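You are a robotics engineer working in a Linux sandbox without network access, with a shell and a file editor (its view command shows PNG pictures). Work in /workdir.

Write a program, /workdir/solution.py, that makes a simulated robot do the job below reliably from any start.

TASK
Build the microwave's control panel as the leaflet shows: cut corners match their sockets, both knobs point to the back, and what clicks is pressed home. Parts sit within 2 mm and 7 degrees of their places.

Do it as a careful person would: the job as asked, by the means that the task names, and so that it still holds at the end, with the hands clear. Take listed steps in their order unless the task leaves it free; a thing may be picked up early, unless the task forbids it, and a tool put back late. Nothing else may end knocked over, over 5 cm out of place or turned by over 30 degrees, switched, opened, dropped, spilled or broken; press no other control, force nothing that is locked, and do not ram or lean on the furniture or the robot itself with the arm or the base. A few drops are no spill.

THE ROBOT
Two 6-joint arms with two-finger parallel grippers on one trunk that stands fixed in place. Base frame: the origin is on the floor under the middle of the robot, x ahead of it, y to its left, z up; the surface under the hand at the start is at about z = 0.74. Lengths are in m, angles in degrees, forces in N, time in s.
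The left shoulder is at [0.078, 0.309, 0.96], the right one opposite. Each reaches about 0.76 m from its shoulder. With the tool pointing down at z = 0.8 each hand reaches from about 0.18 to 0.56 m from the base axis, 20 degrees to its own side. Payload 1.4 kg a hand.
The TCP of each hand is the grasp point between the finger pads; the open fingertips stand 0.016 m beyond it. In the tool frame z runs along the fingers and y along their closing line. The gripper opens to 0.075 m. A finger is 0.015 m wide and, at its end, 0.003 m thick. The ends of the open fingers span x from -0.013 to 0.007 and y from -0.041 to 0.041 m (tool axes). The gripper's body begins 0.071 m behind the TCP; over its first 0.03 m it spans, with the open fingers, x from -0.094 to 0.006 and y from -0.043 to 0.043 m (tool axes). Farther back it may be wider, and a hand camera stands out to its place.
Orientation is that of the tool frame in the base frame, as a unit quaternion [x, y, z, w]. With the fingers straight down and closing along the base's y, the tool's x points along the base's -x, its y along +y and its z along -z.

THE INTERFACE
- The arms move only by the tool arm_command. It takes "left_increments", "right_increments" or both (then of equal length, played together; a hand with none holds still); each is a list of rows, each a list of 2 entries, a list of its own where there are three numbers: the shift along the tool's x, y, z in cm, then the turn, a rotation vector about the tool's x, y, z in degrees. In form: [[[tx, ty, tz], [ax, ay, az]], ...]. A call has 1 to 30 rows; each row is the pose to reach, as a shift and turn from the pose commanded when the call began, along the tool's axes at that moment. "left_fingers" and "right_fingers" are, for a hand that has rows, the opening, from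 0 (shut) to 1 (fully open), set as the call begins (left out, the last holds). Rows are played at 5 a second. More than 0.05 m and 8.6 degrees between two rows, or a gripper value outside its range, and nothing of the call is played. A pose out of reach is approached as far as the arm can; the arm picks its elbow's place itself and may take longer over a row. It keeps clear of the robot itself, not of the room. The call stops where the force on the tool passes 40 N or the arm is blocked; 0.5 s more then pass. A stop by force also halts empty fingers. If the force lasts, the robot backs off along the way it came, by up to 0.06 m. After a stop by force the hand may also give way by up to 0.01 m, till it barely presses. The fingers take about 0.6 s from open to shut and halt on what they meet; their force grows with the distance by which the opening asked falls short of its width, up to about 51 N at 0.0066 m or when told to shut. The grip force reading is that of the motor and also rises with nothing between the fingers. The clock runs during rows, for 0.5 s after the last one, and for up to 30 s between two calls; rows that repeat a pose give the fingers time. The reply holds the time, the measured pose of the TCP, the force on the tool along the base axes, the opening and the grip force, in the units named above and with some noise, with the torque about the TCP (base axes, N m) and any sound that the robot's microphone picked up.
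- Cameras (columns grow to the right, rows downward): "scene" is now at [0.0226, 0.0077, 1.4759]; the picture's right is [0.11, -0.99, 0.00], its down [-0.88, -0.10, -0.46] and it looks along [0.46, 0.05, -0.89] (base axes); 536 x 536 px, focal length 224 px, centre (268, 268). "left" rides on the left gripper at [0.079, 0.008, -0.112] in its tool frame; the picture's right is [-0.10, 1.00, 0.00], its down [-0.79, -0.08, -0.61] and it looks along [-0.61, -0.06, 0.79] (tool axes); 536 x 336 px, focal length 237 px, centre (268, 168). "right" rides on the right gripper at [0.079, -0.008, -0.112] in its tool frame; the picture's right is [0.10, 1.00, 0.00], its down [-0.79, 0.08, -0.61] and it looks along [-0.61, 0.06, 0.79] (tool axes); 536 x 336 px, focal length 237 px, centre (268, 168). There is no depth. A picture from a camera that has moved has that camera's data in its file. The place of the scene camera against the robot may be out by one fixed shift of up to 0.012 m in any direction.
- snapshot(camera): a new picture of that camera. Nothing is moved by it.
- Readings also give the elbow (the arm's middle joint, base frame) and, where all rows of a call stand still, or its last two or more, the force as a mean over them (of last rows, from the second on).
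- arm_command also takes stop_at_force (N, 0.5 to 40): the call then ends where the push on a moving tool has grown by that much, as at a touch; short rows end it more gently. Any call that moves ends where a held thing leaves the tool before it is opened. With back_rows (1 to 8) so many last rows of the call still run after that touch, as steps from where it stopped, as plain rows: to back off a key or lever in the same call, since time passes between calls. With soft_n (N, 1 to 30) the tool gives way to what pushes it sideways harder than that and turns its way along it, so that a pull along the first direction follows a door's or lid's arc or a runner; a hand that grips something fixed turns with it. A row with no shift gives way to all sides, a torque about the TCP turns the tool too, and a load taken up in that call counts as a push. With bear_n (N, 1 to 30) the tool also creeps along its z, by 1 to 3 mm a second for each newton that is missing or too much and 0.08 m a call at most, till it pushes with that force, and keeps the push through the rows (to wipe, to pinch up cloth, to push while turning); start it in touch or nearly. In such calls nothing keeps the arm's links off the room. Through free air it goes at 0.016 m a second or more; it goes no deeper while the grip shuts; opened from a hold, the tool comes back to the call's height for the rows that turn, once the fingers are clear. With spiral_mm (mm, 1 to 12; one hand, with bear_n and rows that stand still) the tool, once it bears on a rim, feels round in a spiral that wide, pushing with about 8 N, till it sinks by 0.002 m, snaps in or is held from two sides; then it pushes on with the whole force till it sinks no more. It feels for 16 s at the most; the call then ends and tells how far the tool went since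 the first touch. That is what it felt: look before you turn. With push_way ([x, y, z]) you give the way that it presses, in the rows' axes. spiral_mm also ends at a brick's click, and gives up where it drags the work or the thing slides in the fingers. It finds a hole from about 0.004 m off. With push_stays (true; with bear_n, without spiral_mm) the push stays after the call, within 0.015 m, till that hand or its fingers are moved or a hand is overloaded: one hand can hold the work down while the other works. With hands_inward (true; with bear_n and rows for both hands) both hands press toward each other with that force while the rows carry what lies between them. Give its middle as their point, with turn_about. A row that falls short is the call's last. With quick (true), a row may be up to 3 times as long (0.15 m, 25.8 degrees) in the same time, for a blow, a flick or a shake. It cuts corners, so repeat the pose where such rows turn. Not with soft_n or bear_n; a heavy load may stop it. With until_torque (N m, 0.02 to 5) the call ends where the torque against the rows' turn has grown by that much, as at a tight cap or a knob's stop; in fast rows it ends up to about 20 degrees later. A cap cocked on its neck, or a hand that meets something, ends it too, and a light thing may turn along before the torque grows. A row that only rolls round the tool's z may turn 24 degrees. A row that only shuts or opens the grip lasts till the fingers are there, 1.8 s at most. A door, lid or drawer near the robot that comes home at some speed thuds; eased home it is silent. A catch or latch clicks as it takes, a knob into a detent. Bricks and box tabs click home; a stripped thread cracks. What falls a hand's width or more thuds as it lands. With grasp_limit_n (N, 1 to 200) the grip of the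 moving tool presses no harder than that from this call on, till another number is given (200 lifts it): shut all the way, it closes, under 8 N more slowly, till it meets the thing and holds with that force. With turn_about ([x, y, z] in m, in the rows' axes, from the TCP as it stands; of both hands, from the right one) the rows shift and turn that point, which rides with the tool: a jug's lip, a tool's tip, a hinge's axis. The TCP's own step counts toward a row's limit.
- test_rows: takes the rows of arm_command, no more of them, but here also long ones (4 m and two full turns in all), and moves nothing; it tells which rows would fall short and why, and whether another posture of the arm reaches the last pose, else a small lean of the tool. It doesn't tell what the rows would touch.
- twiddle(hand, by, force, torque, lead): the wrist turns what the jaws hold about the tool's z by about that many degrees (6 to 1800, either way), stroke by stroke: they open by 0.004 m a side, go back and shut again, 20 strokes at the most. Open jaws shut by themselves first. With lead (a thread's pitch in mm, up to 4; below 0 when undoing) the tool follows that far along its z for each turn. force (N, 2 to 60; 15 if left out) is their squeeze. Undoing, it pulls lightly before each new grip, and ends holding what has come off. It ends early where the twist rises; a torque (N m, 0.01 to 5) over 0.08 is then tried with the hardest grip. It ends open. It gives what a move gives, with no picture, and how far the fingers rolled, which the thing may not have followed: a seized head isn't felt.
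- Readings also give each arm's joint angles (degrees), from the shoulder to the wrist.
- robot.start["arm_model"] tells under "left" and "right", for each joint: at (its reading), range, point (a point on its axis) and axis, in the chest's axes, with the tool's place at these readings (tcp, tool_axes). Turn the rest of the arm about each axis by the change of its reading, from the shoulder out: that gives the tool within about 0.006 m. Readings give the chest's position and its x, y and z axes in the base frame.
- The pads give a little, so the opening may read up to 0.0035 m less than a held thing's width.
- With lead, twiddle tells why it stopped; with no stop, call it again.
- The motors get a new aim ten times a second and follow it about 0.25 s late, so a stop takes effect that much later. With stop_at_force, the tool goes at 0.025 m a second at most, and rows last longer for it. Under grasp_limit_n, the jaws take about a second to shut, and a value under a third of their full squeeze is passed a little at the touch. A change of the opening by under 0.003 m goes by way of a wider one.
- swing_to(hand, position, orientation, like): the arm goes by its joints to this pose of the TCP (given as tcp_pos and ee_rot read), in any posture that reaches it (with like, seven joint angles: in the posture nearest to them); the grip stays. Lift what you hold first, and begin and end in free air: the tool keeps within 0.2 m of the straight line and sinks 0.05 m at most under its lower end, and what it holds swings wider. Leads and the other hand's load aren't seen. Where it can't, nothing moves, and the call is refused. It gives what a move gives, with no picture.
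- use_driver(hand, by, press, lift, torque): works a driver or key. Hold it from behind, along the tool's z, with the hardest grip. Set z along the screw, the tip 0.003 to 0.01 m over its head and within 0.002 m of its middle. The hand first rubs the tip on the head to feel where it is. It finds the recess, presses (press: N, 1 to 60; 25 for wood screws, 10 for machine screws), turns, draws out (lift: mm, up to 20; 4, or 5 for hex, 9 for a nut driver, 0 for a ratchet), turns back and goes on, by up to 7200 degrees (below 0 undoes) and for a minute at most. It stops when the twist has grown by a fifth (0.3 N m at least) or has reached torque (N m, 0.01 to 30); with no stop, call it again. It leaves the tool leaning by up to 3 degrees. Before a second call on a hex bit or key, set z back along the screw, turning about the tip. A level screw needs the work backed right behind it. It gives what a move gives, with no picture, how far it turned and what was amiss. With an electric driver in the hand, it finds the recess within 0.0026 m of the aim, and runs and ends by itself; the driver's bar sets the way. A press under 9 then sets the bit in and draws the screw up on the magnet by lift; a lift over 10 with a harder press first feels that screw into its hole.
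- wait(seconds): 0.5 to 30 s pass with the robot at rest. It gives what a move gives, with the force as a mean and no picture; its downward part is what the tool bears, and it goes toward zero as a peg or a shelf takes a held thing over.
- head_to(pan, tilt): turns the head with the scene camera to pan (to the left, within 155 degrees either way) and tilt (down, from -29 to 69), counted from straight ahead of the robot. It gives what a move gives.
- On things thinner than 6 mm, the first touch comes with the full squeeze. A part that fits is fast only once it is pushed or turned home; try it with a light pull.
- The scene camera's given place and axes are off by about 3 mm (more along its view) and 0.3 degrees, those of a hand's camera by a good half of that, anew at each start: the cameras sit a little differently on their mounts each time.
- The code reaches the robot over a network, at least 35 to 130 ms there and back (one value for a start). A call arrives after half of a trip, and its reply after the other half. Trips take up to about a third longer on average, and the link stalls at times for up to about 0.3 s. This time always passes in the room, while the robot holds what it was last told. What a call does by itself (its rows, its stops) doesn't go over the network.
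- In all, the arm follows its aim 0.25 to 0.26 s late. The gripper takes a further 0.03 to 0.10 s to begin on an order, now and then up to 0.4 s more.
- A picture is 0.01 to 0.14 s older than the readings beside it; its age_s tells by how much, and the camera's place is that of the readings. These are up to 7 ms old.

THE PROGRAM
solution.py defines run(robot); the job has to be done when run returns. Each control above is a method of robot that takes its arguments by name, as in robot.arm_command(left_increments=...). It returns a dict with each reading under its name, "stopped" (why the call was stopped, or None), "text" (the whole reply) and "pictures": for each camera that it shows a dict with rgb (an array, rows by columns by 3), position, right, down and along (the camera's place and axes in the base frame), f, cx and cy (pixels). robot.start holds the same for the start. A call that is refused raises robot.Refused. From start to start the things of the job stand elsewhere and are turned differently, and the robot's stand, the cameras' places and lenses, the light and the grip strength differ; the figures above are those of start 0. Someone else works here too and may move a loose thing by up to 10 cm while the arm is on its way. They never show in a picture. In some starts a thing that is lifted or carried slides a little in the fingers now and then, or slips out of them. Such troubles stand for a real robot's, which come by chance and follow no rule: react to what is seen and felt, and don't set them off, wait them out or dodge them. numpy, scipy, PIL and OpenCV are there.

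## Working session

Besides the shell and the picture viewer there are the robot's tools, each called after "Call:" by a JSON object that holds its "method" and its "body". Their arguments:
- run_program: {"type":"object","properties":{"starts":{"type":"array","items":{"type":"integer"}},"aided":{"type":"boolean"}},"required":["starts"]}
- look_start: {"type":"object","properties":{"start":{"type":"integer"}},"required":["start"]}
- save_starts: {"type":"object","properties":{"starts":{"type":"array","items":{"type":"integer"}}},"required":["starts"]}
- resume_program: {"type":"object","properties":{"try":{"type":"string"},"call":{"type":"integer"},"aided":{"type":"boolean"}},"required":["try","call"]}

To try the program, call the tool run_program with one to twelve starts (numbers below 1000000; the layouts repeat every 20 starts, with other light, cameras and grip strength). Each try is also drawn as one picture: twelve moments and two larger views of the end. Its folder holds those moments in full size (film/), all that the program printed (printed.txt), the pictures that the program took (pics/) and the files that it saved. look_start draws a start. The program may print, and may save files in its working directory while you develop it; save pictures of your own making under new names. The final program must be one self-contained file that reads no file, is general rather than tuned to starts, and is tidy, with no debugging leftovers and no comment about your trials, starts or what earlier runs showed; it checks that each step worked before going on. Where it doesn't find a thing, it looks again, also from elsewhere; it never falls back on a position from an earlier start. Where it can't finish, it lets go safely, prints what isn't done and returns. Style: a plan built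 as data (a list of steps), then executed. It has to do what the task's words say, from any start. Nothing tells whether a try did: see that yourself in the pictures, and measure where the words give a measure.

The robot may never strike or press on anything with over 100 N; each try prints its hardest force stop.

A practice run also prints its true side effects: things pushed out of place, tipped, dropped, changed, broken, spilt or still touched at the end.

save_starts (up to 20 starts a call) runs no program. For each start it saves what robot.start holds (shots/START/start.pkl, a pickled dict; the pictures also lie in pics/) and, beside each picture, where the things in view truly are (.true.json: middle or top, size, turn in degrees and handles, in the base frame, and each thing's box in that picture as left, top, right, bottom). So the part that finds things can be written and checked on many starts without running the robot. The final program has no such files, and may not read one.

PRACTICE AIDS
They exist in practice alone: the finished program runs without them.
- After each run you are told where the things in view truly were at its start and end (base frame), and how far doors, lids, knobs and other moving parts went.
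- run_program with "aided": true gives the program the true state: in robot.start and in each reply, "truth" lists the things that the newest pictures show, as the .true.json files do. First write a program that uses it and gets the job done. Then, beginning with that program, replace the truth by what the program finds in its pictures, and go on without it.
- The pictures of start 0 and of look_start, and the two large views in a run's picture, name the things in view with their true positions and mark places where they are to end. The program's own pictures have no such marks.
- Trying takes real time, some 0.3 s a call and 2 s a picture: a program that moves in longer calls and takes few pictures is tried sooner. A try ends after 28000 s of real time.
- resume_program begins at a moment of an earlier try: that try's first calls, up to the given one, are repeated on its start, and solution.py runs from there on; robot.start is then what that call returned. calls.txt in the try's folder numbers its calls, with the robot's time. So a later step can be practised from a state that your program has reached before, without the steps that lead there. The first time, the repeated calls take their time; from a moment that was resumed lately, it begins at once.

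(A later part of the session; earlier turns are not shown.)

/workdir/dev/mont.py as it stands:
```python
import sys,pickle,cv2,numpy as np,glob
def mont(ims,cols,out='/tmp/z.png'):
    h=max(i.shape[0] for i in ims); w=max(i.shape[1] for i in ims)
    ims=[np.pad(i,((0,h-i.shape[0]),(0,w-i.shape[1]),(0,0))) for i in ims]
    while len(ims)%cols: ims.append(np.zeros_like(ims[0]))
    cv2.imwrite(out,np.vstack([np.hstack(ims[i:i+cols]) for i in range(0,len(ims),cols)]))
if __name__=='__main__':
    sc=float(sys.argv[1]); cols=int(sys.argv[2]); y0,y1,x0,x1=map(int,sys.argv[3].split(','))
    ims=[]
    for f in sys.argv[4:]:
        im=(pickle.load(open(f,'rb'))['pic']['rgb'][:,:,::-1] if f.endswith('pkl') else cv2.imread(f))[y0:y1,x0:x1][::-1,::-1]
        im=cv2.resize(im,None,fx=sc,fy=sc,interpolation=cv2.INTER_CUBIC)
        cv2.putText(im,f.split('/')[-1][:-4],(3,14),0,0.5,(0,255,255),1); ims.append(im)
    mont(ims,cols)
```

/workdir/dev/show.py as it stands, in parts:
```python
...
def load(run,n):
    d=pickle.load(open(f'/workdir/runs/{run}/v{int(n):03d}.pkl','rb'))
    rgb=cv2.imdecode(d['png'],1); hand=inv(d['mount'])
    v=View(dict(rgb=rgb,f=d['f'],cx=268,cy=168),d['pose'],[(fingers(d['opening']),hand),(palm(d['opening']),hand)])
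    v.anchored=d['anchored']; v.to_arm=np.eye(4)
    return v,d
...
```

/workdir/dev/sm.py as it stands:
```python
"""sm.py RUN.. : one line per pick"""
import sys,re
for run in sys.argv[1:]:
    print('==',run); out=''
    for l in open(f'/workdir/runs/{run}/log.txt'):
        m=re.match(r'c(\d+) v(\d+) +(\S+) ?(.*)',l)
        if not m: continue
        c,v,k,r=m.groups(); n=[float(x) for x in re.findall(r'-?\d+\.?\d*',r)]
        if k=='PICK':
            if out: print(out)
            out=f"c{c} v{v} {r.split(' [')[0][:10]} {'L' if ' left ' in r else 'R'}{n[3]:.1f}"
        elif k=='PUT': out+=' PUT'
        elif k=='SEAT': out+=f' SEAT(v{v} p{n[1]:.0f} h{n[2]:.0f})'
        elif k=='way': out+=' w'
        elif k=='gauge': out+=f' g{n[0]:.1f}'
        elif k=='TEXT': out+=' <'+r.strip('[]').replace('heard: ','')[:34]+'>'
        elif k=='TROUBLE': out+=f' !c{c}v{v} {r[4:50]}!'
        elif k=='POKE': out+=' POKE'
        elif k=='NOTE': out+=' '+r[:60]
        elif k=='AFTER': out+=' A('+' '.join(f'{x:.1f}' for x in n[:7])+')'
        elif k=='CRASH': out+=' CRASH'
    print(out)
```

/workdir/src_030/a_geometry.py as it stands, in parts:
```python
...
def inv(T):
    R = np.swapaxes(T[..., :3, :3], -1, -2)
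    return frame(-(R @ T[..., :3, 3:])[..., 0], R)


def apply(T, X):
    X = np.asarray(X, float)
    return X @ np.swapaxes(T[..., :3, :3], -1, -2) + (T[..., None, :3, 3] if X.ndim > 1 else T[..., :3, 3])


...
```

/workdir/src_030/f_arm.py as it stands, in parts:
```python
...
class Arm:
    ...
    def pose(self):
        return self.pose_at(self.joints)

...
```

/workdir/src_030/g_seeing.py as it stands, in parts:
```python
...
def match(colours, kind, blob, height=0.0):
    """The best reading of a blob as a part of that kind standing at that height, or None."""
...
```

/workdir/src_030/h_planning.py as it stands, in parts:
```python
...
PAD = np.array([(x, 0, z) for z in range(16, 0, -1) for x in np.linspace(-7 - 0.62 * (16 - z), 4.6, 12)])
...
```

Call:
{"method": "run_program", "body": {"starts": [21,23,26,27,29,33,34,35,36,37,38,39], "aided": true}}

```text
start 21: the program ran to its end; ended at 1049 s after 813 calls; force stops 0; side effects: none; picture: runs/030_start21/film.png
truly, at the start (base frame, m): power selector middle [0.739, 0.31, 0.758], turned -87.0 degrees; clockwork timer middle [0.361, 0.357, 0.758], turned -127.0 degrees; stop keycap middle [0.637, -0.177, 0.751], turned 109.0 degrees; start keycap middle [0.636, -0.116, 0.751], turned 101.0 degrees; door plunger middle [0.468, -0.323, 0.756], turned -58.0 degrees; display module middle [0.609, 0.07, 0.749], turned 29.0 degrees; relay middle [0.634, 0.254, 0.748], turned -80.0 degrees; buzzer middle [0.476, 0.297, 0.747], turned -93.0 degrees; line fuse middle [0.437, 0.363, 0.755], turned -99.0 degrees; microswitch middle [0.433, 0.234, 0.748], turned 2.0 degrees; microswitch middle [0.324, -0.117, 0.748], turned 61.0 degrees; fascia middle [0.303, 0.139, 0.748],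 turned -96.0 degrees; display bezel middle [0.371, -0.334, 0.746], turned -47.0 degrees; small knob middle [0.419, -0.084, 0.749], turned 23.0 degrees; large knob middle [0.548, -0.3, 0.749], turned 56.0 degrees; grooved block middle [0.437, 0.363, 0.747], turned -99.0 degrees
truly, at the end (base frame, m): clockwork timer middle [0.505, 0.066, 0.774], turned -90.0 degrees; stop keycap middle [0.505, 0.006, 0.777], turned -90.0 degrees; start keycap middle [0.505, -0.018, 0.777], turned 90.0 degrees; door plunger middle [0.505, -0.046, 0.772], turned 90.0 degrees; fascia middle [0.505, 0.08, 0.772], turned -90.0 degrees; display bezel middle [0.505, 0.194, 0.783], turned -91.0 degrees; small knob middle [0.505, 0.124, 0.79], turned -91.0 degrees; large knob middle [0.505, 0.066, 0.79], turned -91.0 degrees; grooved block middle [0.437, 0.363, 0.747], turned -99.0 degrees
15 done; cpu 86 real 1186

start 23: the program ran to its end; ended at 1084 s after 845 calls; force stops 0; side effects: none; picture: runs/030_start23/film.png
truly, at the start (base frame, m): power selector middle [0.325, 0.011, 0.758], turned -114.0 degrees; clockwork timer middle [0.407, 0.306, 0.758], turned -129.0 degrees; stop keycap middle [0.633, -0.349, 0.751], turned 137.0 degrees; start keycap middle [0.368, -0.239, 0.751], turned -176.0 degrees; door plunger middle [0.391, -0.536, 0.756], turned -100.0 degrees; display module middle [0.424, -0.003, 0.749], turned -70.0 degrees; relay middle [0.587, 0.196, 0.748], turned 83.0 degrees; buzzer middle [0.678, 0.064, 0.747], turned 174.0 degrees; line fuse middle [0.475, 0.155, 0.755], turned -83.0 degrees; microswitch middle [0.574, -0.373, 0.748], turned -161.0 degrees; microswitch middle [0.515, -0.482, 0.748], turned -34.0 degrees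; fascia middle [0.607, -0.038, 0.748], turned -87.0 degrees; display bezel middle [0.451, -0.499, 0.746], turned -91.0 degrees; small knob middle [0.585, -0.438, 0.749], turned 148.0 degrees; large knob middle [0.57, -0.314, 0.749], turned -56.0 degrees; grooved block middle [0.475, 0.155, 0.747], turned -83.0 degrees
truly, at the end (base frame, m): power selector middle [0.505, -0.026, 0.774], turned -90.0 degrees; clockwork timer middle [0.505, -0.084, 0.774], turned -90.0 degrees; display module middle [0.505, 0.044, 0.765], turned -90.0 degrees; relay middle [0.505, 0.004, 0.765], turned -89.0 degrees; buzzer middle [0.505, -0.12, 0.763], turned 150.0 degrees; line fuse middle [0.505, -0.052, 0.765], turned -90.0 degrees; fascia middle [0.505, -0.07, 0.772], turned -90.0 degrees; display bezel middle [0.505, 0.044, 0.783], turned -90.0 degrees; small knob middle [0.505, -0.026, 0.79], turned -90.0 degrees; large knob middle [0.505, -0.084, 0.79], turned -90.0 degrees
15 done; cpu 76 real 1262

start 26: the program ran to its end; ended at 990 s after 752 calls; force stops 0; side effects: none; picture: runs/030_start26/film.png
truly, at the start (base frame, m): power selector middle [0.417, 0.099, 0.758], turned 51.0 degrees; clockwork timer middle [0.676, 0.346, 0.758], turned -61.0 degrees; stop keycap middle [0.493, -0.261, 0.751], turned -54.0 degrees; start keycap middle [0.397, -0.278, 0.751], turned 72.0 degrees; door plunger middle [0.428, -0.222, 0.756], turned -53.0 degrees; display module middle [0.537, 0.328, 0.749], turned -21.0 degrees; relay middle [0.452, 0.173, 0.748], turned 98.0 degrees; buzzer middle [0.476, 0.302, 0.747], turned -25.0 degrees; line fuse middle [0.422, 0.34, 0.755], turned -83.0 degrees; microswitch middle [0.356, 0.063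, 0.748], turned -11.0 degrees; microswitch middle [0.4, 0.037, 0.748], turned 14.0 degrees; fascia middle [0.632, 0.126, 0.748], turned -68.0 degrees; display bezel middle [0.632, -0.271, 0.746], turned 53.0 degrees; small knob middle [0.501, -0.364, 0.749], turned 76.0 degrees; large knob middle [0.512, -0.165, 0.749], turned -170.0 degrees; grooved block middle [0.422, 0.34, 0.747], turned -83.0 degrees
truly, at the end (base frame, m): clockwork timer middle [0.505, 0.066, 0.774], turned -90.0 degrees; stop keycap middle [0.505, 0.006, 0.777], turned 90.0 degrees; start keycap middle [0.505, -0.018, 0.777], turned 89.0 degrees; door plunger middle [0.505, -0.046, 0.772], turned 90.0 degrees; fascia middle [0.505, 0.08, 0.772], turned -90.0 degrees; display bezel middle [0.505, 0.194, 0.783], turned 90.0 degrees; small knob middle [0.505, 0.124, 0.79], turned -91.0 degrees; large knob middle [0.505, 0.066, 0.79], turned -92.0 degrees; grooved block middle [0.422, 0.34, 0.747], turned -83.0 degrees
15 done; cpu 73 real 1106

start 27: the program ran to its end; ended at 1132 s after 902 calls; force stops 0; side effects: none; picture: runs/030_start27/film.png
truly, at the start (base frame, m): power selector middle [0.411, 0.013, 0.758], turned 33.0 degrees; clockwork timer middle [0.547, 0.222, 0.758], turned -45.0 degrees; stop keycap middle [0.395, -0.086, 0.751], turned -157.0 degrees; start keycap middle [0.433, -0.267, 0.751], turned -130.0 degrees; door plunger middle [0.231, -0.306, 0.756], turned -40.0 degrees; display module middle [0.563, 0.406, 0.749], turned -96.0 degrees; relay middle [0.62, 0.369, 0.748], turned -107.0 degrees; buzzer middle [0.631, 0.247, 0.747], turned -157.0 degrees; line fuse middle [0.552, 0.292, 0.755], turned -105.0 degrees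; microswitch middle [0.424, -0.384, 0.748], turned -156.0 degrees; microswitch middle [0.311, -0.07, 0.748], turned 83.0 degrees; fascia middle [0.635, -0.014, 0.748], turned -89.0 degrees; display bezel middle [0.597, -0.393, 0.746], turned 40.0 degrees; small knob middle [0.422, -0.544, 0.749], turned -165.0 degrees; large knob middle [0.498, -0.292, 0.749], turned 16.0 degrees; grooved block middle [0.552, 0.292, 0.747], turned -105.0 degrees
truly, at the end (base frame, m): power selector middle [0.505, 0.024, 0.774], turned -90.0 degrees; clockwork timer middle [0.505, -0.034, 0.774], turned -90.0 degrees; stop keycap middle [0.505, -0.094, 0.777], turned -90.0 degrees; start keycap middle [0.505, -0.118, 0.777], turned 90.0 degrees; door plunger middle [0.505, -0.146, 0.772], turned 90.0 degrees; display module middle [0.505, 0.094, 0.765], turned -90.0 degrees; fascia middle [0.505, -0.02, 0.772], turned -90.0 degrees; display bezel middle [0.505, 0.094, 0.783], turned 90.0 degrees; small knob middle [0.505, 0.024, 0.79], turned -91.0 degrees; large knob middle [0.505, -0.034, 0.79], turned -90.0 degrees
15 done; cpu 84 real 1307

start 29: the program ran to its end; ended at 919 s after 711 calls; force stops 0; side effects: none; picture: runs/030_start29/film.png
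truly, at the start (base frame, m): power selector middle [0.488, 0.436, 0.758], turned 77.0 degrees; clockwork timer middle [0.581, 0.277, 0.758], turned 0.0 degrees; stop keycap middle [0.391, -0.269, 0.751], turned -37.0 degrees; start keycap middle [0.435, 0.085, 0.751], turned -52.0 degrees; door plunger middle [0.496, -0.31, 0.756], turned -51.0 degrees; display module middle [0.279, 0.244, 0.749], turned -93.0 degrees; relay middle [0.347, 0.353, 0.748], turned -176.0 degrees; buzzer middle [0.575, 0.066, 0.747], turned -25.0 degrees; line fuse middle [0.405, 0.161, 0.755], turned -65.0 degrees; microswitch middle [0.565, -0.077, 0.748], turned 159.0 degrees; microswitch middle [0.704, -0.247, 0.748], turned 179.0 degrees; fascia middle [0.654, -0.048, 0.748], turned 86.0 degrees; display bezel middle [0.38, -0.113, 0.746], turned 112.0 degrees; small knob middle [0.65, -0.264, 0.749], turned -155.0 degrees; large knob middle [0.783, -0.246, 0.749], turned -65.0 degrees; grooved block middle [0.405, 0.161, 0.747], turned -65.0 degrees
truly, at the end (base frame, m): power selector middle [0.505, 0.024, 0.774], turned -90.0 degrees; clockwork timer middle [0.505, -0.034, 0.774], turned -90.0 degrees; stop keycap middle [0.505, -0.094, 0.777], turned 90.0 degrees; start keycap middle [0.505, -0.118, 0.777], turned -90.0 degrees; door plunger middle [0.505, -0.146, 0.772], turned 90.0 degrees; display module middle [0.505, 0.094, 0.765], turned -89.0 degrees; fascia middle [0.505, -0.02, 0.772], turned -90.0 degrees; display bezel middle [0.505, 0.094, 0.783], turned 91.0 degrees; small knob middle [0.505, 0.024, 0.79], turned -90.0 degrees; large knob middle [0.783, -0.246, 0.749], turned -65.0 degrees; grooved block middle [0.405, 0.161, 0.747], turned -65.0 degrees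; leaflet middle [0.821, 0.033, 0.873], turned -87.0 degrees
CRASH Trouble('the large knob could not be fitted')
14 done; cpu 79 real 1056

start 33: the program ran to its end; ended at 641 s after 525 calls; force stops 0; side effects: cp switch1 is still touched; picture: runs/030_start33/film.png
truly, at the start (base frame, m): power selector middle [0.384, 0.114, 0.758], turned 130.0 degrees; clockwork timer middle [0.385, 0.225, 0.758], turned -128.0 degrees; stop keycap middle [0.28, -0.016, 0.751], turned 110.0 degrees; start keycap middle [0.558, -0.123, 0.751], turned -144.0 degrees; door plunger middle [0.552, -0.222, 0.756], turned 9.0 degrees; display module middle [0.541, 0.385, 0.749], turned -133.0 degrees; relay middle [0.492, 0.499, 0.748], turned -80.0 degrees; buzzer middle [0.223, 0.34, 0.747], turned 138.0 degrees; line fuse middle [0.533, 0.315, 0.755], turned -70.0 degrees; microswitch middle [0.43, -0.278, 0.748], turned 10.0 degrees; microswitch middle [0.276, -0.228, 0.748], turned 146.0 degrees; fascia middle [0.599, 0.072, 0.748], turned -94.0 degrees; display bezel middle [0.496, -0.399, 0.746], turned -93.0 degrees; small knob middle [0.475, -0.3, 0.749], turned -150.0 degrees; large knob middle [0.565, -0.343, 0.749], turned 85.0 degrees; grooved block middle [0.533, 0.315, 0.747], turned -70.0 degrees
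truly, at the end (base frame, m): power selector middle [0.505, 0.124, 0.774], turned -90.0 degrees; clockwork timer middle [0.505, 0.066, 0.774], turned -90.0 degrees; stop keycap middle [0.28, -0.016, 0.751], turned 110.0 degrees; start keycap middle [0.558, -0.123, 0.751], turned -144.0 degrees; door plunger middle [0.552, -0.222, 0.756], turned 9.0 degrees; display module middle [0.505, 0.194, 0.765], turned -90.0 degrees; relay middle [0.505, 0.154, 0.765], turned -90.0 degrees; line fuse middle [0.505, 0.098, 0.765], turned -90.0 degrees; microswitch middle [0.287, -0.235, 0.8], turned 152.0 degrees; fascia middle [0.599, 0.072, 0.748], turned -94.0 degrees; small knob middle [0.475, -0.3, 0.749], turned -150.0 degrees; large knob middle [0.565, -0.343, 0.749], turned 85.0 degrees; grooved block middle [0.533, 0.315, 0.747], turned -70.0 degrees
CRASH Trouble('the right arm has no clear way there')
7 done; cpu 59 real 759

start 34: the program ran to its end; ended at 960 s after 734 calls; force stops 0; side effects: none; picture: runs/030_start34/film.png
truly, at the start (base frame, m): power selector middle [0.276, 0.195, 0.758], turned 127.0 degrees; clockwork timer middle [0.692, 0.434, 0.758], turned 170.0 degrees; stop keycap middle [0.519, -0.166, 0.751], turned 131.0 degrees; start keycap middle [0.391, -0.056, 0.751], turned 125.0 degrees; door plunger middle [0.485, -0.104, 0.756], turned -73.0 degrees; display module middle [0.289, 0.441, 0.749], turned -62.0 degrees; relay middle [0.726, 0.365, 0.748], turned -68.0 degrees; buzzer middle [0.394, 0.128, 0.747], turned 172.0 degrees; line fuse middle [0.475, 0.466, 0.755], turned -96.0 degrees; microswitch middle [0.261, -0.211, 0.748], turned 29.0 degrees; fascia middle [0.43, 0.349, 0.748], turned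 -176.0 degrees; display bezel middle [0.407, 0.075, 0.746], turned -15.0 degrees; small knob middle [0.23, 0.066, 0.749], turned -28.0 degrees; large knob middle [0.334, 0.002, 0.749], turned -172.0 degrees; grooved block middle [0.475, 0.466, 0.747], turned -96.0 degrees
truly, at the end (base frame, m): stop keycap middle [0.505, 0.056, 0.777], turned -90.0 degrees; start keycap middle [0.505, 0.032, 0.777], turned 90.0 degrees; door plunger middle [0.505, 0.004, 0.772], turned -89.0 degrees; fascia middle [0.505, 0.13, 0.772], turned -90.0 degrees; display bezel middle [0.505, 0.244, 0.783], turned -89.0 degrees; small knob middle [0.505, 0.174, 0.79], turned -90.0 degrees; large knob middle [0.505, 0.116, 0.79], turned -92.0 degrees; grooved block middle [0.475, 0.466, 0.747], turned -96.0 degrees
15 done; cpu 77 real 1102

start 35: the program ran to its end; ended at 332 s after 249 calls; force stops 0; side effects: cp fuse is still touched; picture: runs/030_start35/film.png
truly, at the start (base frame, m): power selector middle [0.723, 0.305, 0.758], turned 105.0 degrees; clockwork timer middle [0.573, 0.189, 0.758], turned 69.0 degrees; stop keycap middle [0.429, -0.347, 0.751], turned -134.0 degrees; start keycap middle [0.588, -0.396, 0.751], turned 122.0 degrees; door plunger middle [0.412, -0.044, 0.756], turned -69.0 degrees; display module middle [0.435, 0.114, 0.749], turned -65.0 degrees; relay middle [0.48, 0.0, 0.748], turned 72.0 degrees; buzzer middle [0.385, 0.146, 0.747], turned -166.0 degrees; line fuse middle [0.446, 0.266, 0.755], turned -56.0 degrees; microswitch middle [0.467, -0.186, 0.748], turned 177.0 degrees; microswitch middle [0.603, -0.204, 0.748], turned -143.0 degrees; fascia middle [0.709, -0.046, 0.748], turned -102.0 degrees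; display bezel middle [0.471, -0.055, 0.746], turned 84.0 degrees; small knob middle [0.602, -0.325, 0.749], turned -85.0 degrees; large knob middle [0.501, -0.317, 0.749], turned -26.0 degrees; grooved block middle [0.446, 0.266, 0.747], turned -56.0 degrees
truly, at the end (base frame, m): clockwork timer middle [0.573, 0.189, 0.758], turned 69.0 degrees; stop keycap middle [0.429, -0.347, 0.751], turned -134.0 degrees; start keycap middle [0.588, -0.396, 0.751], turned 122.0 degrees; door plunger middle [0.412, -0.044, 0.756], turned -69.0 degrees; display module middle [0.435, 0.114, 0.749], turned -65.0 degrees; relay middle [0.48, 0.0, 0.748], turned 72.0 degrees; buzzer middle [0.385, 0.146, 0.747], turned -166.0 degrees; line fuse middle [0.483, -0.124, 0.788], turned -89.0 degrees; microswitch middle [0.467, -0.186, 0.748], turned 177.0 degrees; microswitch middle [0.603, -0.204, 0.748], turned -143.0 degrees; fascia middle [0.709, -0.046, 0.748], turned -102.0 degrees; display bezel middle [0.471, -0.055, 0.746], turned 84.0 degrees; small knob middle [0.602, -0.325, 0.749], turned -85.0 degrees; large knob middle [0.501, -0.317, 0.749], turned -26.0 degrees; grooved block middle [0.446, 0.266, 0.747], turned -56.0 degrees; leaflet middle [0.907, -0.004, 0.873], turned -92.0 degrees
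CRASH Trouble('the fuse has shifted in the fingers')
0 done; cpu 49 real 413

start 36: the program ran to its end; ended at 283 s after 212 calls; force stops 0; side effects: cp fuse is still touched; picture: runs/030_start36/film.png
truly, at the start (base frame, m): power selector middle [0.41, -0.072, 0.758], turned -161.0 degrees; clockwork timer middle [0.617, 0.231, 0.758], turned 46.0 degrees; stop keycap middle [0.267, -0.358, 0.751], turned 10.0 degrees; start keycap middle [0.628, -0.348, 0.751], turned -94.0 degrees; door plunger middle [0.564, -0.348, 0.756], turned 87.0 degrees; display module middle [0.524, 0.18, 0.749], turned -176.0 degrees; relay middle [0.418, -0.207, 0.748], turned -87.0 degrees; buzzer middle [0.338, 0.061, 0.747], turned 93.0 degrees; line fuse middle [0.326, 0.11, 0.755], turned -66.0 degrees; microswitch middle [0.578, 0.02, 0.748], turned 179.0 degrees; microswitch middle [0.707, -0.315, 0.748], turned 135.0 degrees; fascia middle [0.675, -0.111, 0.748], turned 92.0 degrees; display bezel middle [0.608, -0.535, 0.746], turned 44.0 degrees; small knob middle [0.382, -0.156, 0.749], turned 23.0 degrees; large knob middle [0.512, -0.42, 0.749], turned -148.0 degrees; grooved block middle [0.326, 0.11, 0.747], turned -66.0 degrees
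truly, at the end (base frame, m): power selector middle [0.41, -0.072, 0.758], turned -161.0 degrees; clockwork timer middle [0.617, 0.231, 0.758], turned 46.0 degrees; stop keycap middle [0.267, -0.358, 0.751], turned 10.0 degrees; start keycap middle [0.628, -0.348, 0.751], turned -94.0 degrees; door plunger middle [0.564, -0.348, 0.756], turned 87.0 degrees; display module middle [0.524, 0.18, 0.749], turned -176.0 degrees; relay middle [0.418, -0.207, 0.748], turned -87.0 degrees; buzzer middle [0.338, 0.061, 0.747], turned 93.0 degrees; line fuse middle [0.504, -0.057, 0.798], turned -89.0 degrees; microswitch middle [0.578, 0.02, 0.748], turned 179.0 degrees; microswitch middle [0.707, -0.315, 0.748], turned 135.0 degrees; fascia middle [0.675, -0.111, 0.748], turned 92.0 degrees; display bezel middle [0.608, -0.535, 0.746], turned 44.0 degrees; small knob middle [0.382, -0.156, 0.749], turned 23.0 degrees; large knob middle [0.512, -0.42, 0.749], turned -148.0 degrees; grooved block middle [0.326, 0.11, 0.747], turned -66.0 degrees
CRASH Trouble('the hand can take its part nowhere')
0 done; cpu 39 real 367

start 37: the program ran to its end; ended at 366 s after 348 calls; force stops 0; side effects: none; picture: runs/030_start37/film.png
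truly, at the start (base frame, m): power selector middle [0.375, 0.084, 0.758], turned -132.0 degrees; clockwork timer middle [0.368, 0.013, 0.758], turned -47.0 degrees; stop keycap middle [0.425, -0.274, 0.751], turned -88.0 degrees; start keycap middle [0.597, -0.304, 0.751], turned -47.0 degrees; door plunger middle [0.579, -0.423, 0.756], turned 39.0 degrees; display module middle [0.211, 0.137, 0.749], turned -44.0 degrees; relay middle [0.389, 0.413, 0.748], turned 60.0 degrees; buzzer middle [0.596, 0.428, 0.747], turned -13.0 degrees; line fuse middle [0.522, 0.32, 0.755], turned -51.0 degrees; microswitch middle [0.661, -0.198, 0.748], turned 147.0 degrees; fascia middle [0.597, -0.101, 0.748], turned -87.0 degrees; display bezel middle [0.374, -0.119, 0.746], turned 67.0 degrees; small knob middle [0.556, -0.365, 0.749], turned -8.0 degrees; large knob middle [0.446, -0.043, 0.749], turned 166.0 degrees; grooved block middle [0.522, 0.32, 0.747], turned -51.0 degrees
truly, at the end (base frame, m): power selector middle [0.375, 0.084, 0.758], turned -132.0 degrees; clockwork timer middle [0.368, 0.013, 0.758], turned -47.0 degrees; stop keycap middle [0.425, -0.274, 0.751], turned -88.0 degrees; start keycap middle [0.597, -0.304, 0.751], turned -47.0 degrees; door plunger middle [0.579, -0.423, 0.756], turned 39.0 degrees; relay middle [0.505, 0.054, 0.765], turned -90.0 degrees; buzzer middle [0.505, -0.07, 0.763], turned -45.0 degrees; line fuse middle [0.505, -0.002, 0.765], turned -90.0 degrees; microswitch middle [0.739, -0.157, 0.748], turned -158.0 degrees; microswitch middle [0.661, -0.198, 0.748], turned 147.0 degrees; fascia middle [0.597, -0.101, 0.748], turned -87.0 degrees; display bezel middle [0.374, -0.119, 0.746], turned 67.0 degrees; small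 knob middle [0.556, -0.365, 0.749], turned -8.0 degrees; large knob middle [0.446, -0.043, 0.749], turned 166.0 degrees
CRASH Trouble('the display module could not be fitted')
3 done; cpu 49 real 474

start 38: the program ran to its end; ended at 432 s after 352 calls; force stops 0; side effects: none; picture: runs/030_start38/film.png
truly, at the start (base frame, m): power selector middle [0.48, 0.47, 0.758], turned 130.0 degrees; clockwork timer middle [0.563, 0.352, 0.758], turned 108.0 degrees; stop keycap middle [0.484, -0.167, 0.751], turned 156.0 degrees; start keycap middle [0.382, -0.138, 0.751], turned -7.0 degrees; door plunger middle [0.363, -0.027, 0.756], turned -145.0 degrees; display module middle [0.391, 0.097, 0.749], turned 86.0 degrees; relay middle [0.33, 0.275, 0.748], turned 82.0 degrees; buzzer middle [0.416, 0.17, 0.747], turned 18.0 degrees; line fuse middle [0.42, 0.381, 0.755], turned -50.0 degrees; microswitch middle [0.671, 0.029, 0.748], turned 11.0 degrees; microswitch middle [0.321, -0.283, 0.748], turned 159.0 degrees; fascia middle [0.611, 0.071, 0.748], turned -88.0 degrees; display bezel middle [0.412, -0.21, 0.746], turned 169.0 degrees; small knob middle [0.432, -0.135, 0.749], turned -5.0 degrees; large knob middle [0.573, -0.19, 0.749], turned -156.0 degrees; grooved block middle [0.42, 0.381, 0.747], turned -50.0 degrees
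truly, at the end (base frame, m): clockwork timer middle [0.563, 0.352, 0.758], turned 108.0 degrees; stop keycap middle [0.484, -0.167, 0.751], turned 156.0 degrees; start keycap middle [0.382, -0.138, 0.751], turned -7.0 degrees; door plunger middle [0.363, -0.027, 0.756], turned -145.0 degrees; display module middle [0.391, 0.097, 0.749], turned 86.0 degrees; relay middle [0.33, 0.275, 0.748], turned 82.0 degrees; microswitch middle [0.321, -0.283, 0.748], turned 159.0 degrees; fascia middle [0.611, 0.071, 0.748], turned -88.0 degrees; display bezel middle [0.412, -0.21, 0.746], turned 169.0 degrees; small knob middle [0.432, -0.135, 0.749], turned -5.0 degrees; large knob middle [0.573, -0.19, 0.749], turned -156.0 degrees; leaflet middle [0.818, 0.112, 0.873], turned -91.0 degrees; grooved block middle [0.42, 0.381, 0.747], turned -50.0 degrees
CRASH Trouble('the fuse could not be fitted')
0 done; cpu 51 real 492

start 39: the program ran to its end; ended at 318 s after 235 calls; force stops 0; side effects: cp fuse is still touched; picture: runs/030_start39/film.png
truly, at the start (base frame, m): power selector middle [0.546, 0.329, 0.758], turned -46.0 degrees; clockwork timer middle [0.414, 0.081, 0.758], turned -140.0 degrees; stop keycap middle [0.409, -0.344, 0.751], turned -97.0 degrees; start keycap middle [0.503, -0.305, 0.751], turned 81.0 degrees; door plunger middle [0.744, -0.329, 0.756], turned -62.0 degrees; display module middle [0.764, 0.272, 0.749], turned 111.0 degrees; relay middle [0.525, 0.426, 0.748], turned 30.0 degrees; buzzer middle [0.397, 0.375, 0.747], turned 124.0 degrees; line fuse middle [0.4, 0.226, 0.755], turned -120.0 degrees; microswitch middle [0.449, -0.137, 0.748], turned 173.0 degrees; microswitch middle [0.634, -0.373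, 0.748], turned -159.0 degrees; fascia middle [0.645, -0.062, 0.748], turned -94.0 degrees; display bezel middle [0.417, -0.195, 0.746], turned -46.0 degrees; small knob middle [0.394, -0.477, 0.749], turned 103.0 degrees; large knob middle [0.464, -0.028, 0.749], turned 154.0 degrees; grooved block middle [0.4, 0.226, 0.747], turned -120.0 degrees
truly, at the end (base frame, m): power selector middle [0.546, 0.329, 0.758], turned -46.0 degrees; clockwork timer middle [0.414, 0.081, 0.758], turned -140.0 degrees; stop keycap middle [0.409, -0.344, 0.751], turned -97.0 degrees; start keycap middle [0.503, -0.305, 0.751], turned 81.0 degrees; door plunger middle [0.744, -0.329, 0.756], turned -62.0 degrees; display module middle [0.764, 0.272, 0.749], turned 111.0 degrees; line fuse middle [0.488, 0.035, 0.795], turned 179.0 degrees; microswitch middle [0.449, -0.137, 0.748], turned 173.0 degrees; microswitch middle [0.634, -0.373, 0.748], turned -159.0 degrees; fascia middle [0.645, -0.062, 0.748], turned -94.0 degrees; display bezel middle [0.417, -0.195, 0.746], turned -46.0 degrees; small knob middle [0.394, -0.477, 0.749], turned 103.0 degrees; large knob middle [0.464, -0.028, 0.749], turned 154.0 degrees; grooved block middle [0.4, 0.226, 0.747], turned -120.0 degrees; leaflet middle [0.865, -0.038, 0.873], turned -86.0 degrees
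CRASH Trouble('the fuse has shifted in the fingers')
0 done; cpu 44 real 383
```

```bash
cd /workdir; for s in 21 23 26 27 29 33 34 35 36 37 38 39; do python3 dev/sm.py 030_start$s | head -$([ $s -ge 35 ] && echo 8 || echo 2) | cut -c1-900; done
```

```text
== 030_start21
c147 v43 fuse L0.0 SEAT(v48 p16 h-90) lay 1.86 1.30 2.38 1.32 lay 1.39 0.83 2.09 1.13 lay 0.54 -0.48 -0.85 1.17 A(1.0 0.2 -0.8 5.2 0.7 0.0 -0.2) centre width 31.00 0.80 A(1.0 0.2 0.1 5.2 0.8 0.0 0.0) POKE <snap> A(1.0 0.1 0.4 0.1 0.0 0.0 -0.2)
== 030_start23
c135 v40 fuse L0.5 SEAT(v45 p37 h-92) lay 0.37 -1.02 0.79 -0.01 A(1.0 0.3 1.1 -1.4 1.3 0.0 0.1) centre width 30.70 1.01 A(1.0 -0.1 -1.0 5.1 -0.8 -0.0 -0.0) centre width 31.00 -0.19 A(1.0 0.1 -0.2 4.5 -1.4 0.0 -0.1) POKE <snap> A(1.0 -0.1 -0.4 0.2 0.2 -0.0 -0.4)
== 030_start26
c135 v40 fuse L0.0 slid [0 0 2 0 0 0] 0.76 SEAT(v45 p16 h-88) lay 0.89 0.27 -1.24 1.45 A(1.0 -0.2 -1.4 5.1 -0.6 -0.0 0.2) centre width 30.90 -1.85 A(1.0 -0.2 -0.0 5.2 0.9 -0.0 0.2) POKE <snap> A(1.0 -0.0 -1.1 0.1 1.3 -0.0 -0.3)
== 030_start27
c135 v40 fuse L0.5 SEAT(v45 p37 h-93) lay -0.28 1.18 2.10 -0.81 lay 0.16 1.17 -0.53 -0.34 A(1.0 0.0 -0.2 4.8 -0.3 -0.0 -0.1) POKE <snap> A(1.0 0.1 0.1 0.2 0.3 -0.0 -0.3)
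== 030_start29
c150 v44 fuse L0.0 SEAT(v49 p23 h-90) lay 0.52 0.18 -1.81 0.77 lay 1.36 -2.11 -0.67 0.14 lay 1.10 -0.55 -1.05 0.96 A(1.0 -0.1 -1.4 5.1 0.1 -0.0 0.1) centre width 31.10 -1.55 A(1.0 -0.1 0.1 5.2 0.3 -0.0 -0.0) POKE <snap> A(1.0 -0.1 -0.6 0.2 0.1 -0.0 -0.3)
== 030_start33
c147 v43 fuse L0.0 SEAT(v48 p16 h-91) lay -0.65 0.14 -0.36 -0.77 lay 0.31 -1.87 2.15 -1.34 lay -0.71 -0.32 -0.94 -1.28 lay -0.59 -0.84 -0.52 -1.61 lay -0.48 -0.75 1.33 -1.37 slid [0 0 2 0 0 0] 0.82 lay 1.68 -1.65 -1.56 0.75 lay 2.29 -2.30 -2.09 0.99 lay -0.90 1.00 2.52 -0.29 !c260v70 fuse does not go in! PUT
== 030_start34
c132 v39 fuse L0.0 SEAT(v44 p16 h-89) lay 0.24 -0.40 0.21 0.70 A(1.0 0.1 0.5 4.8 0.4 0.0 -0.1) POKE <snap> A(1.0 0.2 0.6 0.2 -0.9 0.0 -0.2)
== 030_start35
c135 v40 fuse L1.8 SEAT(v45 p48 h-89) slid [0 0 -7 0 0 0] 0.70 lay -7.28 0.40 -0.11 -7.36 slid [0 0 -4 0 0 0] 0.66 lay -2.62 0.19 1.07 -2.65 slid [0 0 -7 0 1 0] 0.66 lay -12.41 0.55 1.67 -12.59 lay -7.24 0.79 -0.32 -7.24 lay 9.27 -3.21 -4.07 8.79 slid [0 0 -4 0 1 0] 0.58 lay -19.93 3.48 6.16 -19.64 !c244v66 fuse has shifted in the fingers! PUT CRASH
== 030_start36
c133 v40 fuse R0.0 SEAT(v45 p16 h91) lay 3.05 1.28 -2.86 2.97 lay 1.34 -0.41 0.37 2.20 lay 1.58 -0.23 -0.51 2.35 lay 1.54 -0.32 -1.16 2.38 lay -0.68 -2.22 0.93 1.12 lay 1.22 -0.55 0.32 2.16 lay 1.46 -0.48 -1.23 2.42 lay -0.29 -2.12 0.24 1.56 !c211v62 fuse does not go in! CRASH
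== 030_start37
c138 v41 fuse L0.0 SEAT(v46 p23 h-91) lay 3.75 -0.75 -1.11 4.06 lay 6.84 -2.36 -4.05 6.70 lay 1.26 0.81 0.87 2.10 lay 1.01 1.61 -0.01 2.36 A(1.0 0.0 -0.0 4.6 -1.6 -0.0 -0.1) POKE <snap> A(1.0 -0.1 -0.3 0.2 -0.1 0.0 -0.4)
c207 v60 buzzer L0.2 SEAT(v65 p31 h-61) w <snap>
c236 v67 relay L0.0 SEAT(v72 p18 h-90) w <snap> !c276v74 and can take the display module! !c288v74 and can take the display module! !c300v74 and can take the display module! !c312v74 and can take the display module! !c324v74 and can take the display module! !c336v74 and can take the display module! !c348v74 and can take the display module! CRASH
== 030_start38
c147 v43 fuse L0.0 SEAT(v48 p16 h-92) lay 2.33 -0.78 -1.31 2.46 lay 1.54 0.00 0.49 2.11 lay 0.73 1.06 -2.05 1.98 lay 1.60 0.04 -0.89 2.22 lay -0.25 1.98 1.40 1.52 A(1.0 -0.4 0.1 0.9 -0.7 -0.0 0.1) POKE A(1.0 -0.5 4.6 5.2 0.5 0.0 0.2) centre width 31.00 0.33 A(1.0 -0.3 -1.4 0.7 -0.2 -0.0 -0.2) centre width 31.20 -0.26 A(1.0 -0.3 -1.9 0.7 -0.9 -0.0 -0.0) centre width 31.00 -0.60 POKE A(1.0 -0.5 4.6 5.2 0.8 -0.0 0.6) centre width 30.90 -0.92 A(1.0 -0.3 0.4 0.8 -0.8 -0.0 -0.2) POKE !c277v72 fuse does not go home!
c317 v84 fuse L0.8 !c320v85 fuse is not where it was!
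c333 v88 fuse L0.0 !c336v89 fuse is not where it was! !c352v93 and can take the fuse! !c352v93 and can take the fuse! !c352v93 and can take the fuse! !c352v93 and can take the fuse! CRASH
== 030_start39
c135 v40 fuse L1.0 SEAT(v45 p43 h-89) lay 0.76 -1.10 3.09 1.13 slid [0 0 -7 0 0 0] 0.81 slid [0 0 -5 0 1 0] 0.63 lay -2.57 -0.46 -4.47 -2.55 slid [0 0 4 0 2 0] 0.62 lay -3.16 -2.59 -3.19 -2.51 slid [0 0 -7 0 -1 0] 0.68 slid [0 0 -2 0 0 0] 0.60 lay -6.98 -0.74 -0.24 -7.07 lay -8.61 -2.52 -3.77 -8.23 slid [1 0 -7 0 -2 0] 0.52 slid [0 0 -7 0 -1 0] 0.49 lay -18.34 -3.67 -5.26 -18.06 !c230v64 left arm does not reach there! PUT CRASH
```

```bash
cd /workdir; python3 dev/show.py 030_start36 5 110,200,215,320 41r 42r 43r 45r 47r 49r
```

```text
(no output)
```

View /tmp/z.png

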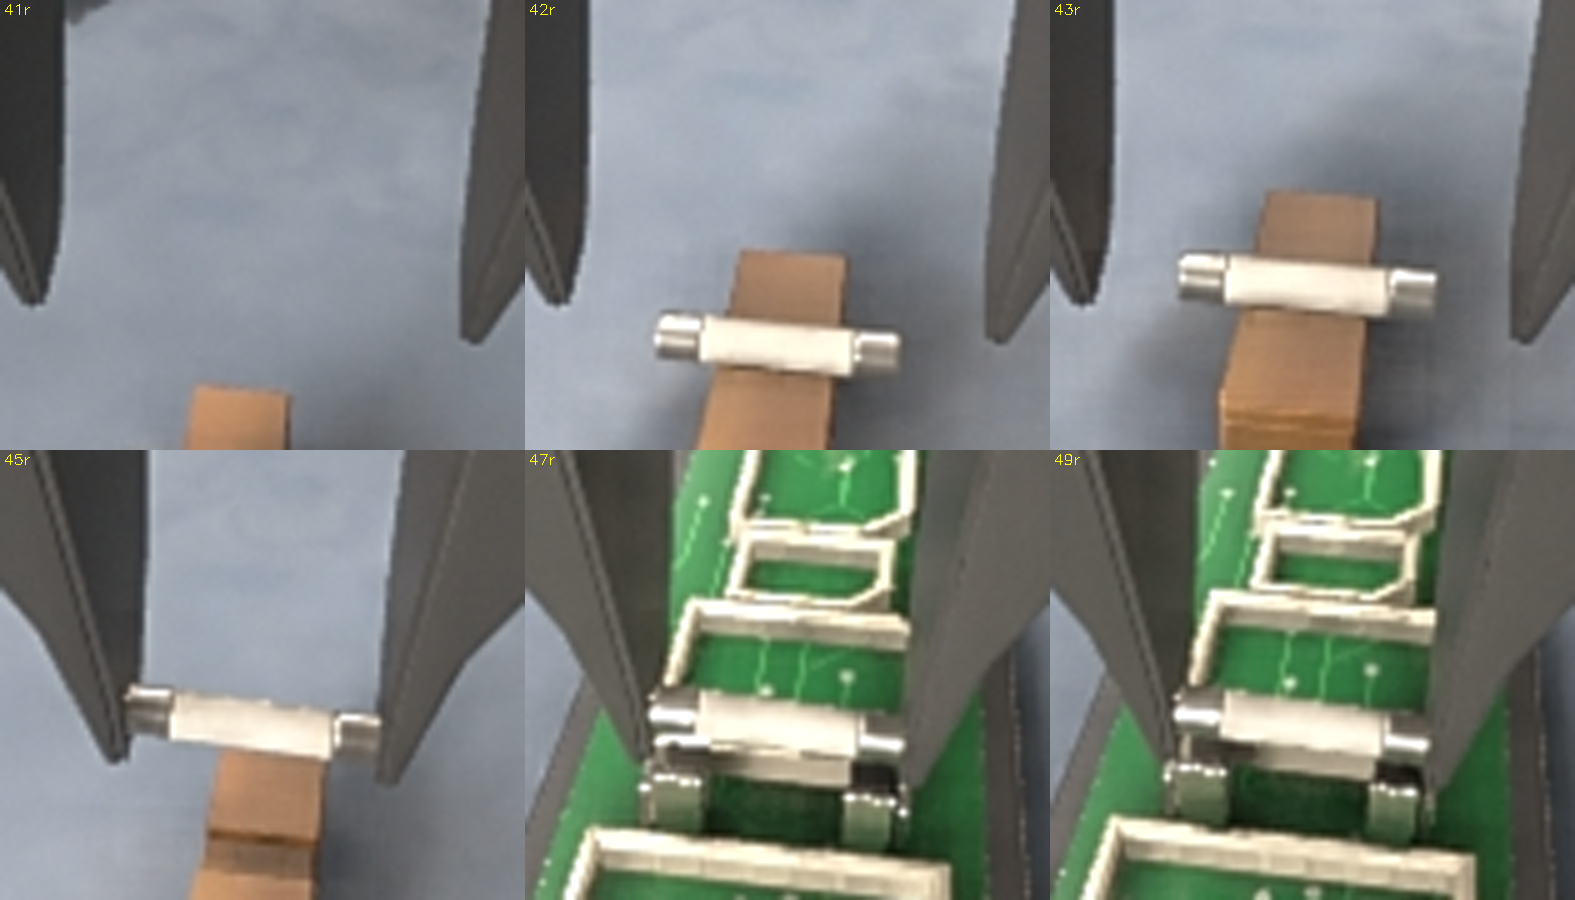

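```bash
cd /workdir; cat > dev/lay.py <<'EOF'
import sys,re,glob
sys.path[:0]=['/workdir','/workdir/dev']
from show import *
BY={'21':80,'23':-70,'26':80,'27':-20,'29':-20,'33':80,'34':130,'35':-120,'36':-70,'37':-20,'38':None,'39':None}
for run in sys.argv[1:]:
    print('==',run)
    for l in open(f'/workdir/runs/{run}/log.txt'):
        m=re.match(r'c(\d+) v(\d+) +(NOTE lay|AFTER fuse)(.*)',l)
        if not m: continue
        v,d=load(run,m[2]); t=[t for t in d['truth'] if 'fuse' in t['name']]
        est=v.pose@inv(d['mount'])@d['held'][1] if d['held'] else None
        tip=apply(inv(d['held'][1]),PAD)[:,2].min() if d['held'] else 0
        e=(inv(d['board'])@est)[:3,3]-[-18,0,9.8] if d['held'] else np.zeros(3)
        print(m[2],m[3][:5],'est board xyz',np.round(e,1),'tip',round(tip,1),'true',[(np.round(np.array(q['centre'])*1000).astype(int).tolist(),q['yaw']) for q in t])
EOF
python3 dev/lay.py 030_start36 030_start38 030_start33 030_start37 030_start21 030_start29 030_start27 | cut -c1-120
```

```text
== 030_start36
48 NOTE  est board xyz [-1.3  2.9  2.9] tip -1.4 true [([508, -54, 774], -90.0)]
50 NOTE  est board xyz [ 0.4 -0.4  2.2] tip -1.4 true [([505, -55, 774], -90.0)]
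52 NOTE  est board xyz [0.2 0.5 2.3] tip -1.4 true [([506, -55, 774], -89.0)]
54 NOTE  est board xyz [0.3 1.2 2.4] tip -1.4 true [([506, -55, 774], -89.0)]
56 NOTE  est board xyz [ 2.2 -0.9  1.3] tip -1.4 true [([504, -57, 773], -89.0)]
58 NOTE  est board xyz [ 0.6 -0.3  2.2] tip -1.4 true [([505, -55, 774], -89.0)]
60 NOTE  est board xyz [0.5 1.2 2.4] tip -1.4 true [([506, -55, 774], -89.0)]
62 NOTE  est board xyz [ 2.1 -0.3  1.7] tip -1.3 true [([505, -57, 773], -89.0)]
== 030_start38
51 NOTE  est board xyz [0.8 1.3 2.4] tip -1.5 true [([506, 98, 773], -90.0)]
53 NOTE  est board xyz [-0.  -0.5  1.9] tip -1.4 true [([504, 99, 772], -90.0)]
55 NOTE  est board xyz [-1.1  2.   2. ] tip -1.6 true [([507, 100, 772], -90.0)]
57 NOTE  est board xyz [-0.   0.9  2.2] tip -1.6 true [([506, 99, 773], -91.0)]
59 NOTE  est board xyz [-2.  -1.4  1.5] tip -1.4 true [([504, 101, 772], -91.0)]
60 AFTER est board xyz [0. 0. 0.] tip 0 true [([510, 76, 759], -113.0)]
62 AFTER est board xyz [0. 0. 0.] tip 0 true [([510, 76, 759], -113.0)]
64 AFTER est board xyz [0. 0. 0.] tip 0 true [([510, 76, 759], -113.0)]
66 AFTER est board xyz [0. 0. 0.] tip 0 true [([510, 76, 759], -113.0)]
69 AFTER est board xyz [0. 0. 0.] tip 0 true [([510, 76, 759], -113.0)]
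71 AFTER est board xyz [0. 0. 0.] tip 0 true [([510, 76, 759], -113.0)]
== 030_start33
53 NOTE  est board xyz [-0.2  0.4 -1.8] tip 2.2 true [([505, 99, 770], -90.0)]
55 NOTE  est board xyz [ 3.2 -1.5  0.3] tip 1.9 true [([504, 98, 771], -90.0)]
58 NOTE  est board xyz [ 0.4  0.9 -0.9] tip 1.8 true [([506, 99, 771], -90.0)]
61 NOTE  est board xyz [ 0.8  0.6 -1.6] tip 2.5 true [([506, 98, 771], -91.0)]
63 NOTE  est board xyz [ 0.8 -1.3 -1.1] tip 2.3 true [([504, 98, 771], -91.0)]
65 NOTE  est board xyz [ 1.6  1.5 -1.3] tip 2.4 true [([507, 97, 771], -91.0)]
67 NOTE  est board xyz [2.3 2.1 0.8] tip 0.7 true [([507, 97, 771], -91.0)]
70 NOTE  est board xyz [-1.  -2.5 -0.4] tip 0.8 true [([503, 100, 770], -91.0)]
79 NOTE  est board xyz [0.3 0.9 0.7] tip 1.4 true [([505, 98, 770], -90.0)]
80 AFTER est board xyz [0. 0. 0.] tip 0 true [([505, 98, 770], -90.0)]
82 AFTER est board xyz [0. 0. 0.] tip 0 true [([505, 98, 765], -90.0)]
== 030_start37
49 NOTE  est board xyz [0.7 1.1 3.6] tip -2.4 true [([506, -2, 774], -90.0)]
52 NOTE  est board xyz [2.3 4.  6.5] tip -2.7 true [([509, -4, 777], -91.0)]
55 NOTE  est board xyz [-0.8 -0.9  2. ] tip -2.2 true [([504, 0, 773], -91.0)]
57 NOTE  est board xyz [-1.6  0.   2.3] tip -2.6 true [([505, 0, 773], -91.0)]
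58 AFTER est board xyz [0. 0. 0.] tip 0 true [([505, -1, 770], -98.0)]
60 AFTER est board xyz [0. 0. 0.] tip 0 true [([505, -2, 765], -90.0)]
== 030_start21
52 NOTE  est board xyz [1.3 2.4 1.3] tip -0.5 true [([507, 97, 771], 90.0)]
55 NOTE  est board xyz [0.8 2.1 1. ] tip -0.4 true [([507, 98, 770], 90.0)]
57 NOTE  est board xyz [-0.5 -0.8  1.3] tip -0.5 true [([504, 99, 771], 90.0)]
58 AFTER est board xyz [0. 0. 0.] tip 0 true [([504, 98, 770], 90.0)]
60 AFTER est board xyz [0. 0. 0.] tip 0 true [([505, 98, 770], 90.0)]
62 AFTER est board xyz [0. 0. 0.] tip 0 true [([505, 98, 765], 90.0)]
== 030_start29
52 NOTE  est board xyz [-0.2  1.8  0.7] tip 0.3 true [([507, -2, 770], -89.0)]
54 NOTE  est board xyz [2.1 0.7 0.6] tip 0.3 true [([506, -4, 770], -91.0)]
57 NOTE  est board xyz [0.5 1.  1.1] tip 0.6 true [([506, -2, 771], -91.0)]
58 AFTER est board xyz [0. 0. 0.] tip 0 true [([506, -2, 770], -90.0)]
60 AFTER est board xyz [0. 0. 0.] tip 0 true [([505, -2, 770], -90.0)]
62 AFTER est board xyz [0. 0. 0.] tip 0 true [([505, -2, 765], -90.0)]
== 030_start27
48 NOTE  est board xyz [ 1.2  2.2 -0.9] tip -0.6 true [([507, -2, 769], 90.0)]
51 NOTE  est board xyz [ 1.2 -0.5 -0.4] tip -0.7 true [([505, -2, 769], 90.0)]
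52 AFTER est board xyz [0. 0. 0.] tip 0 true [([505, -2, 769], 90.0)]
54 AFTER est board xyz [0. 0. 0.] tip 0 true [([505, -2, 765], 90.0)]
```

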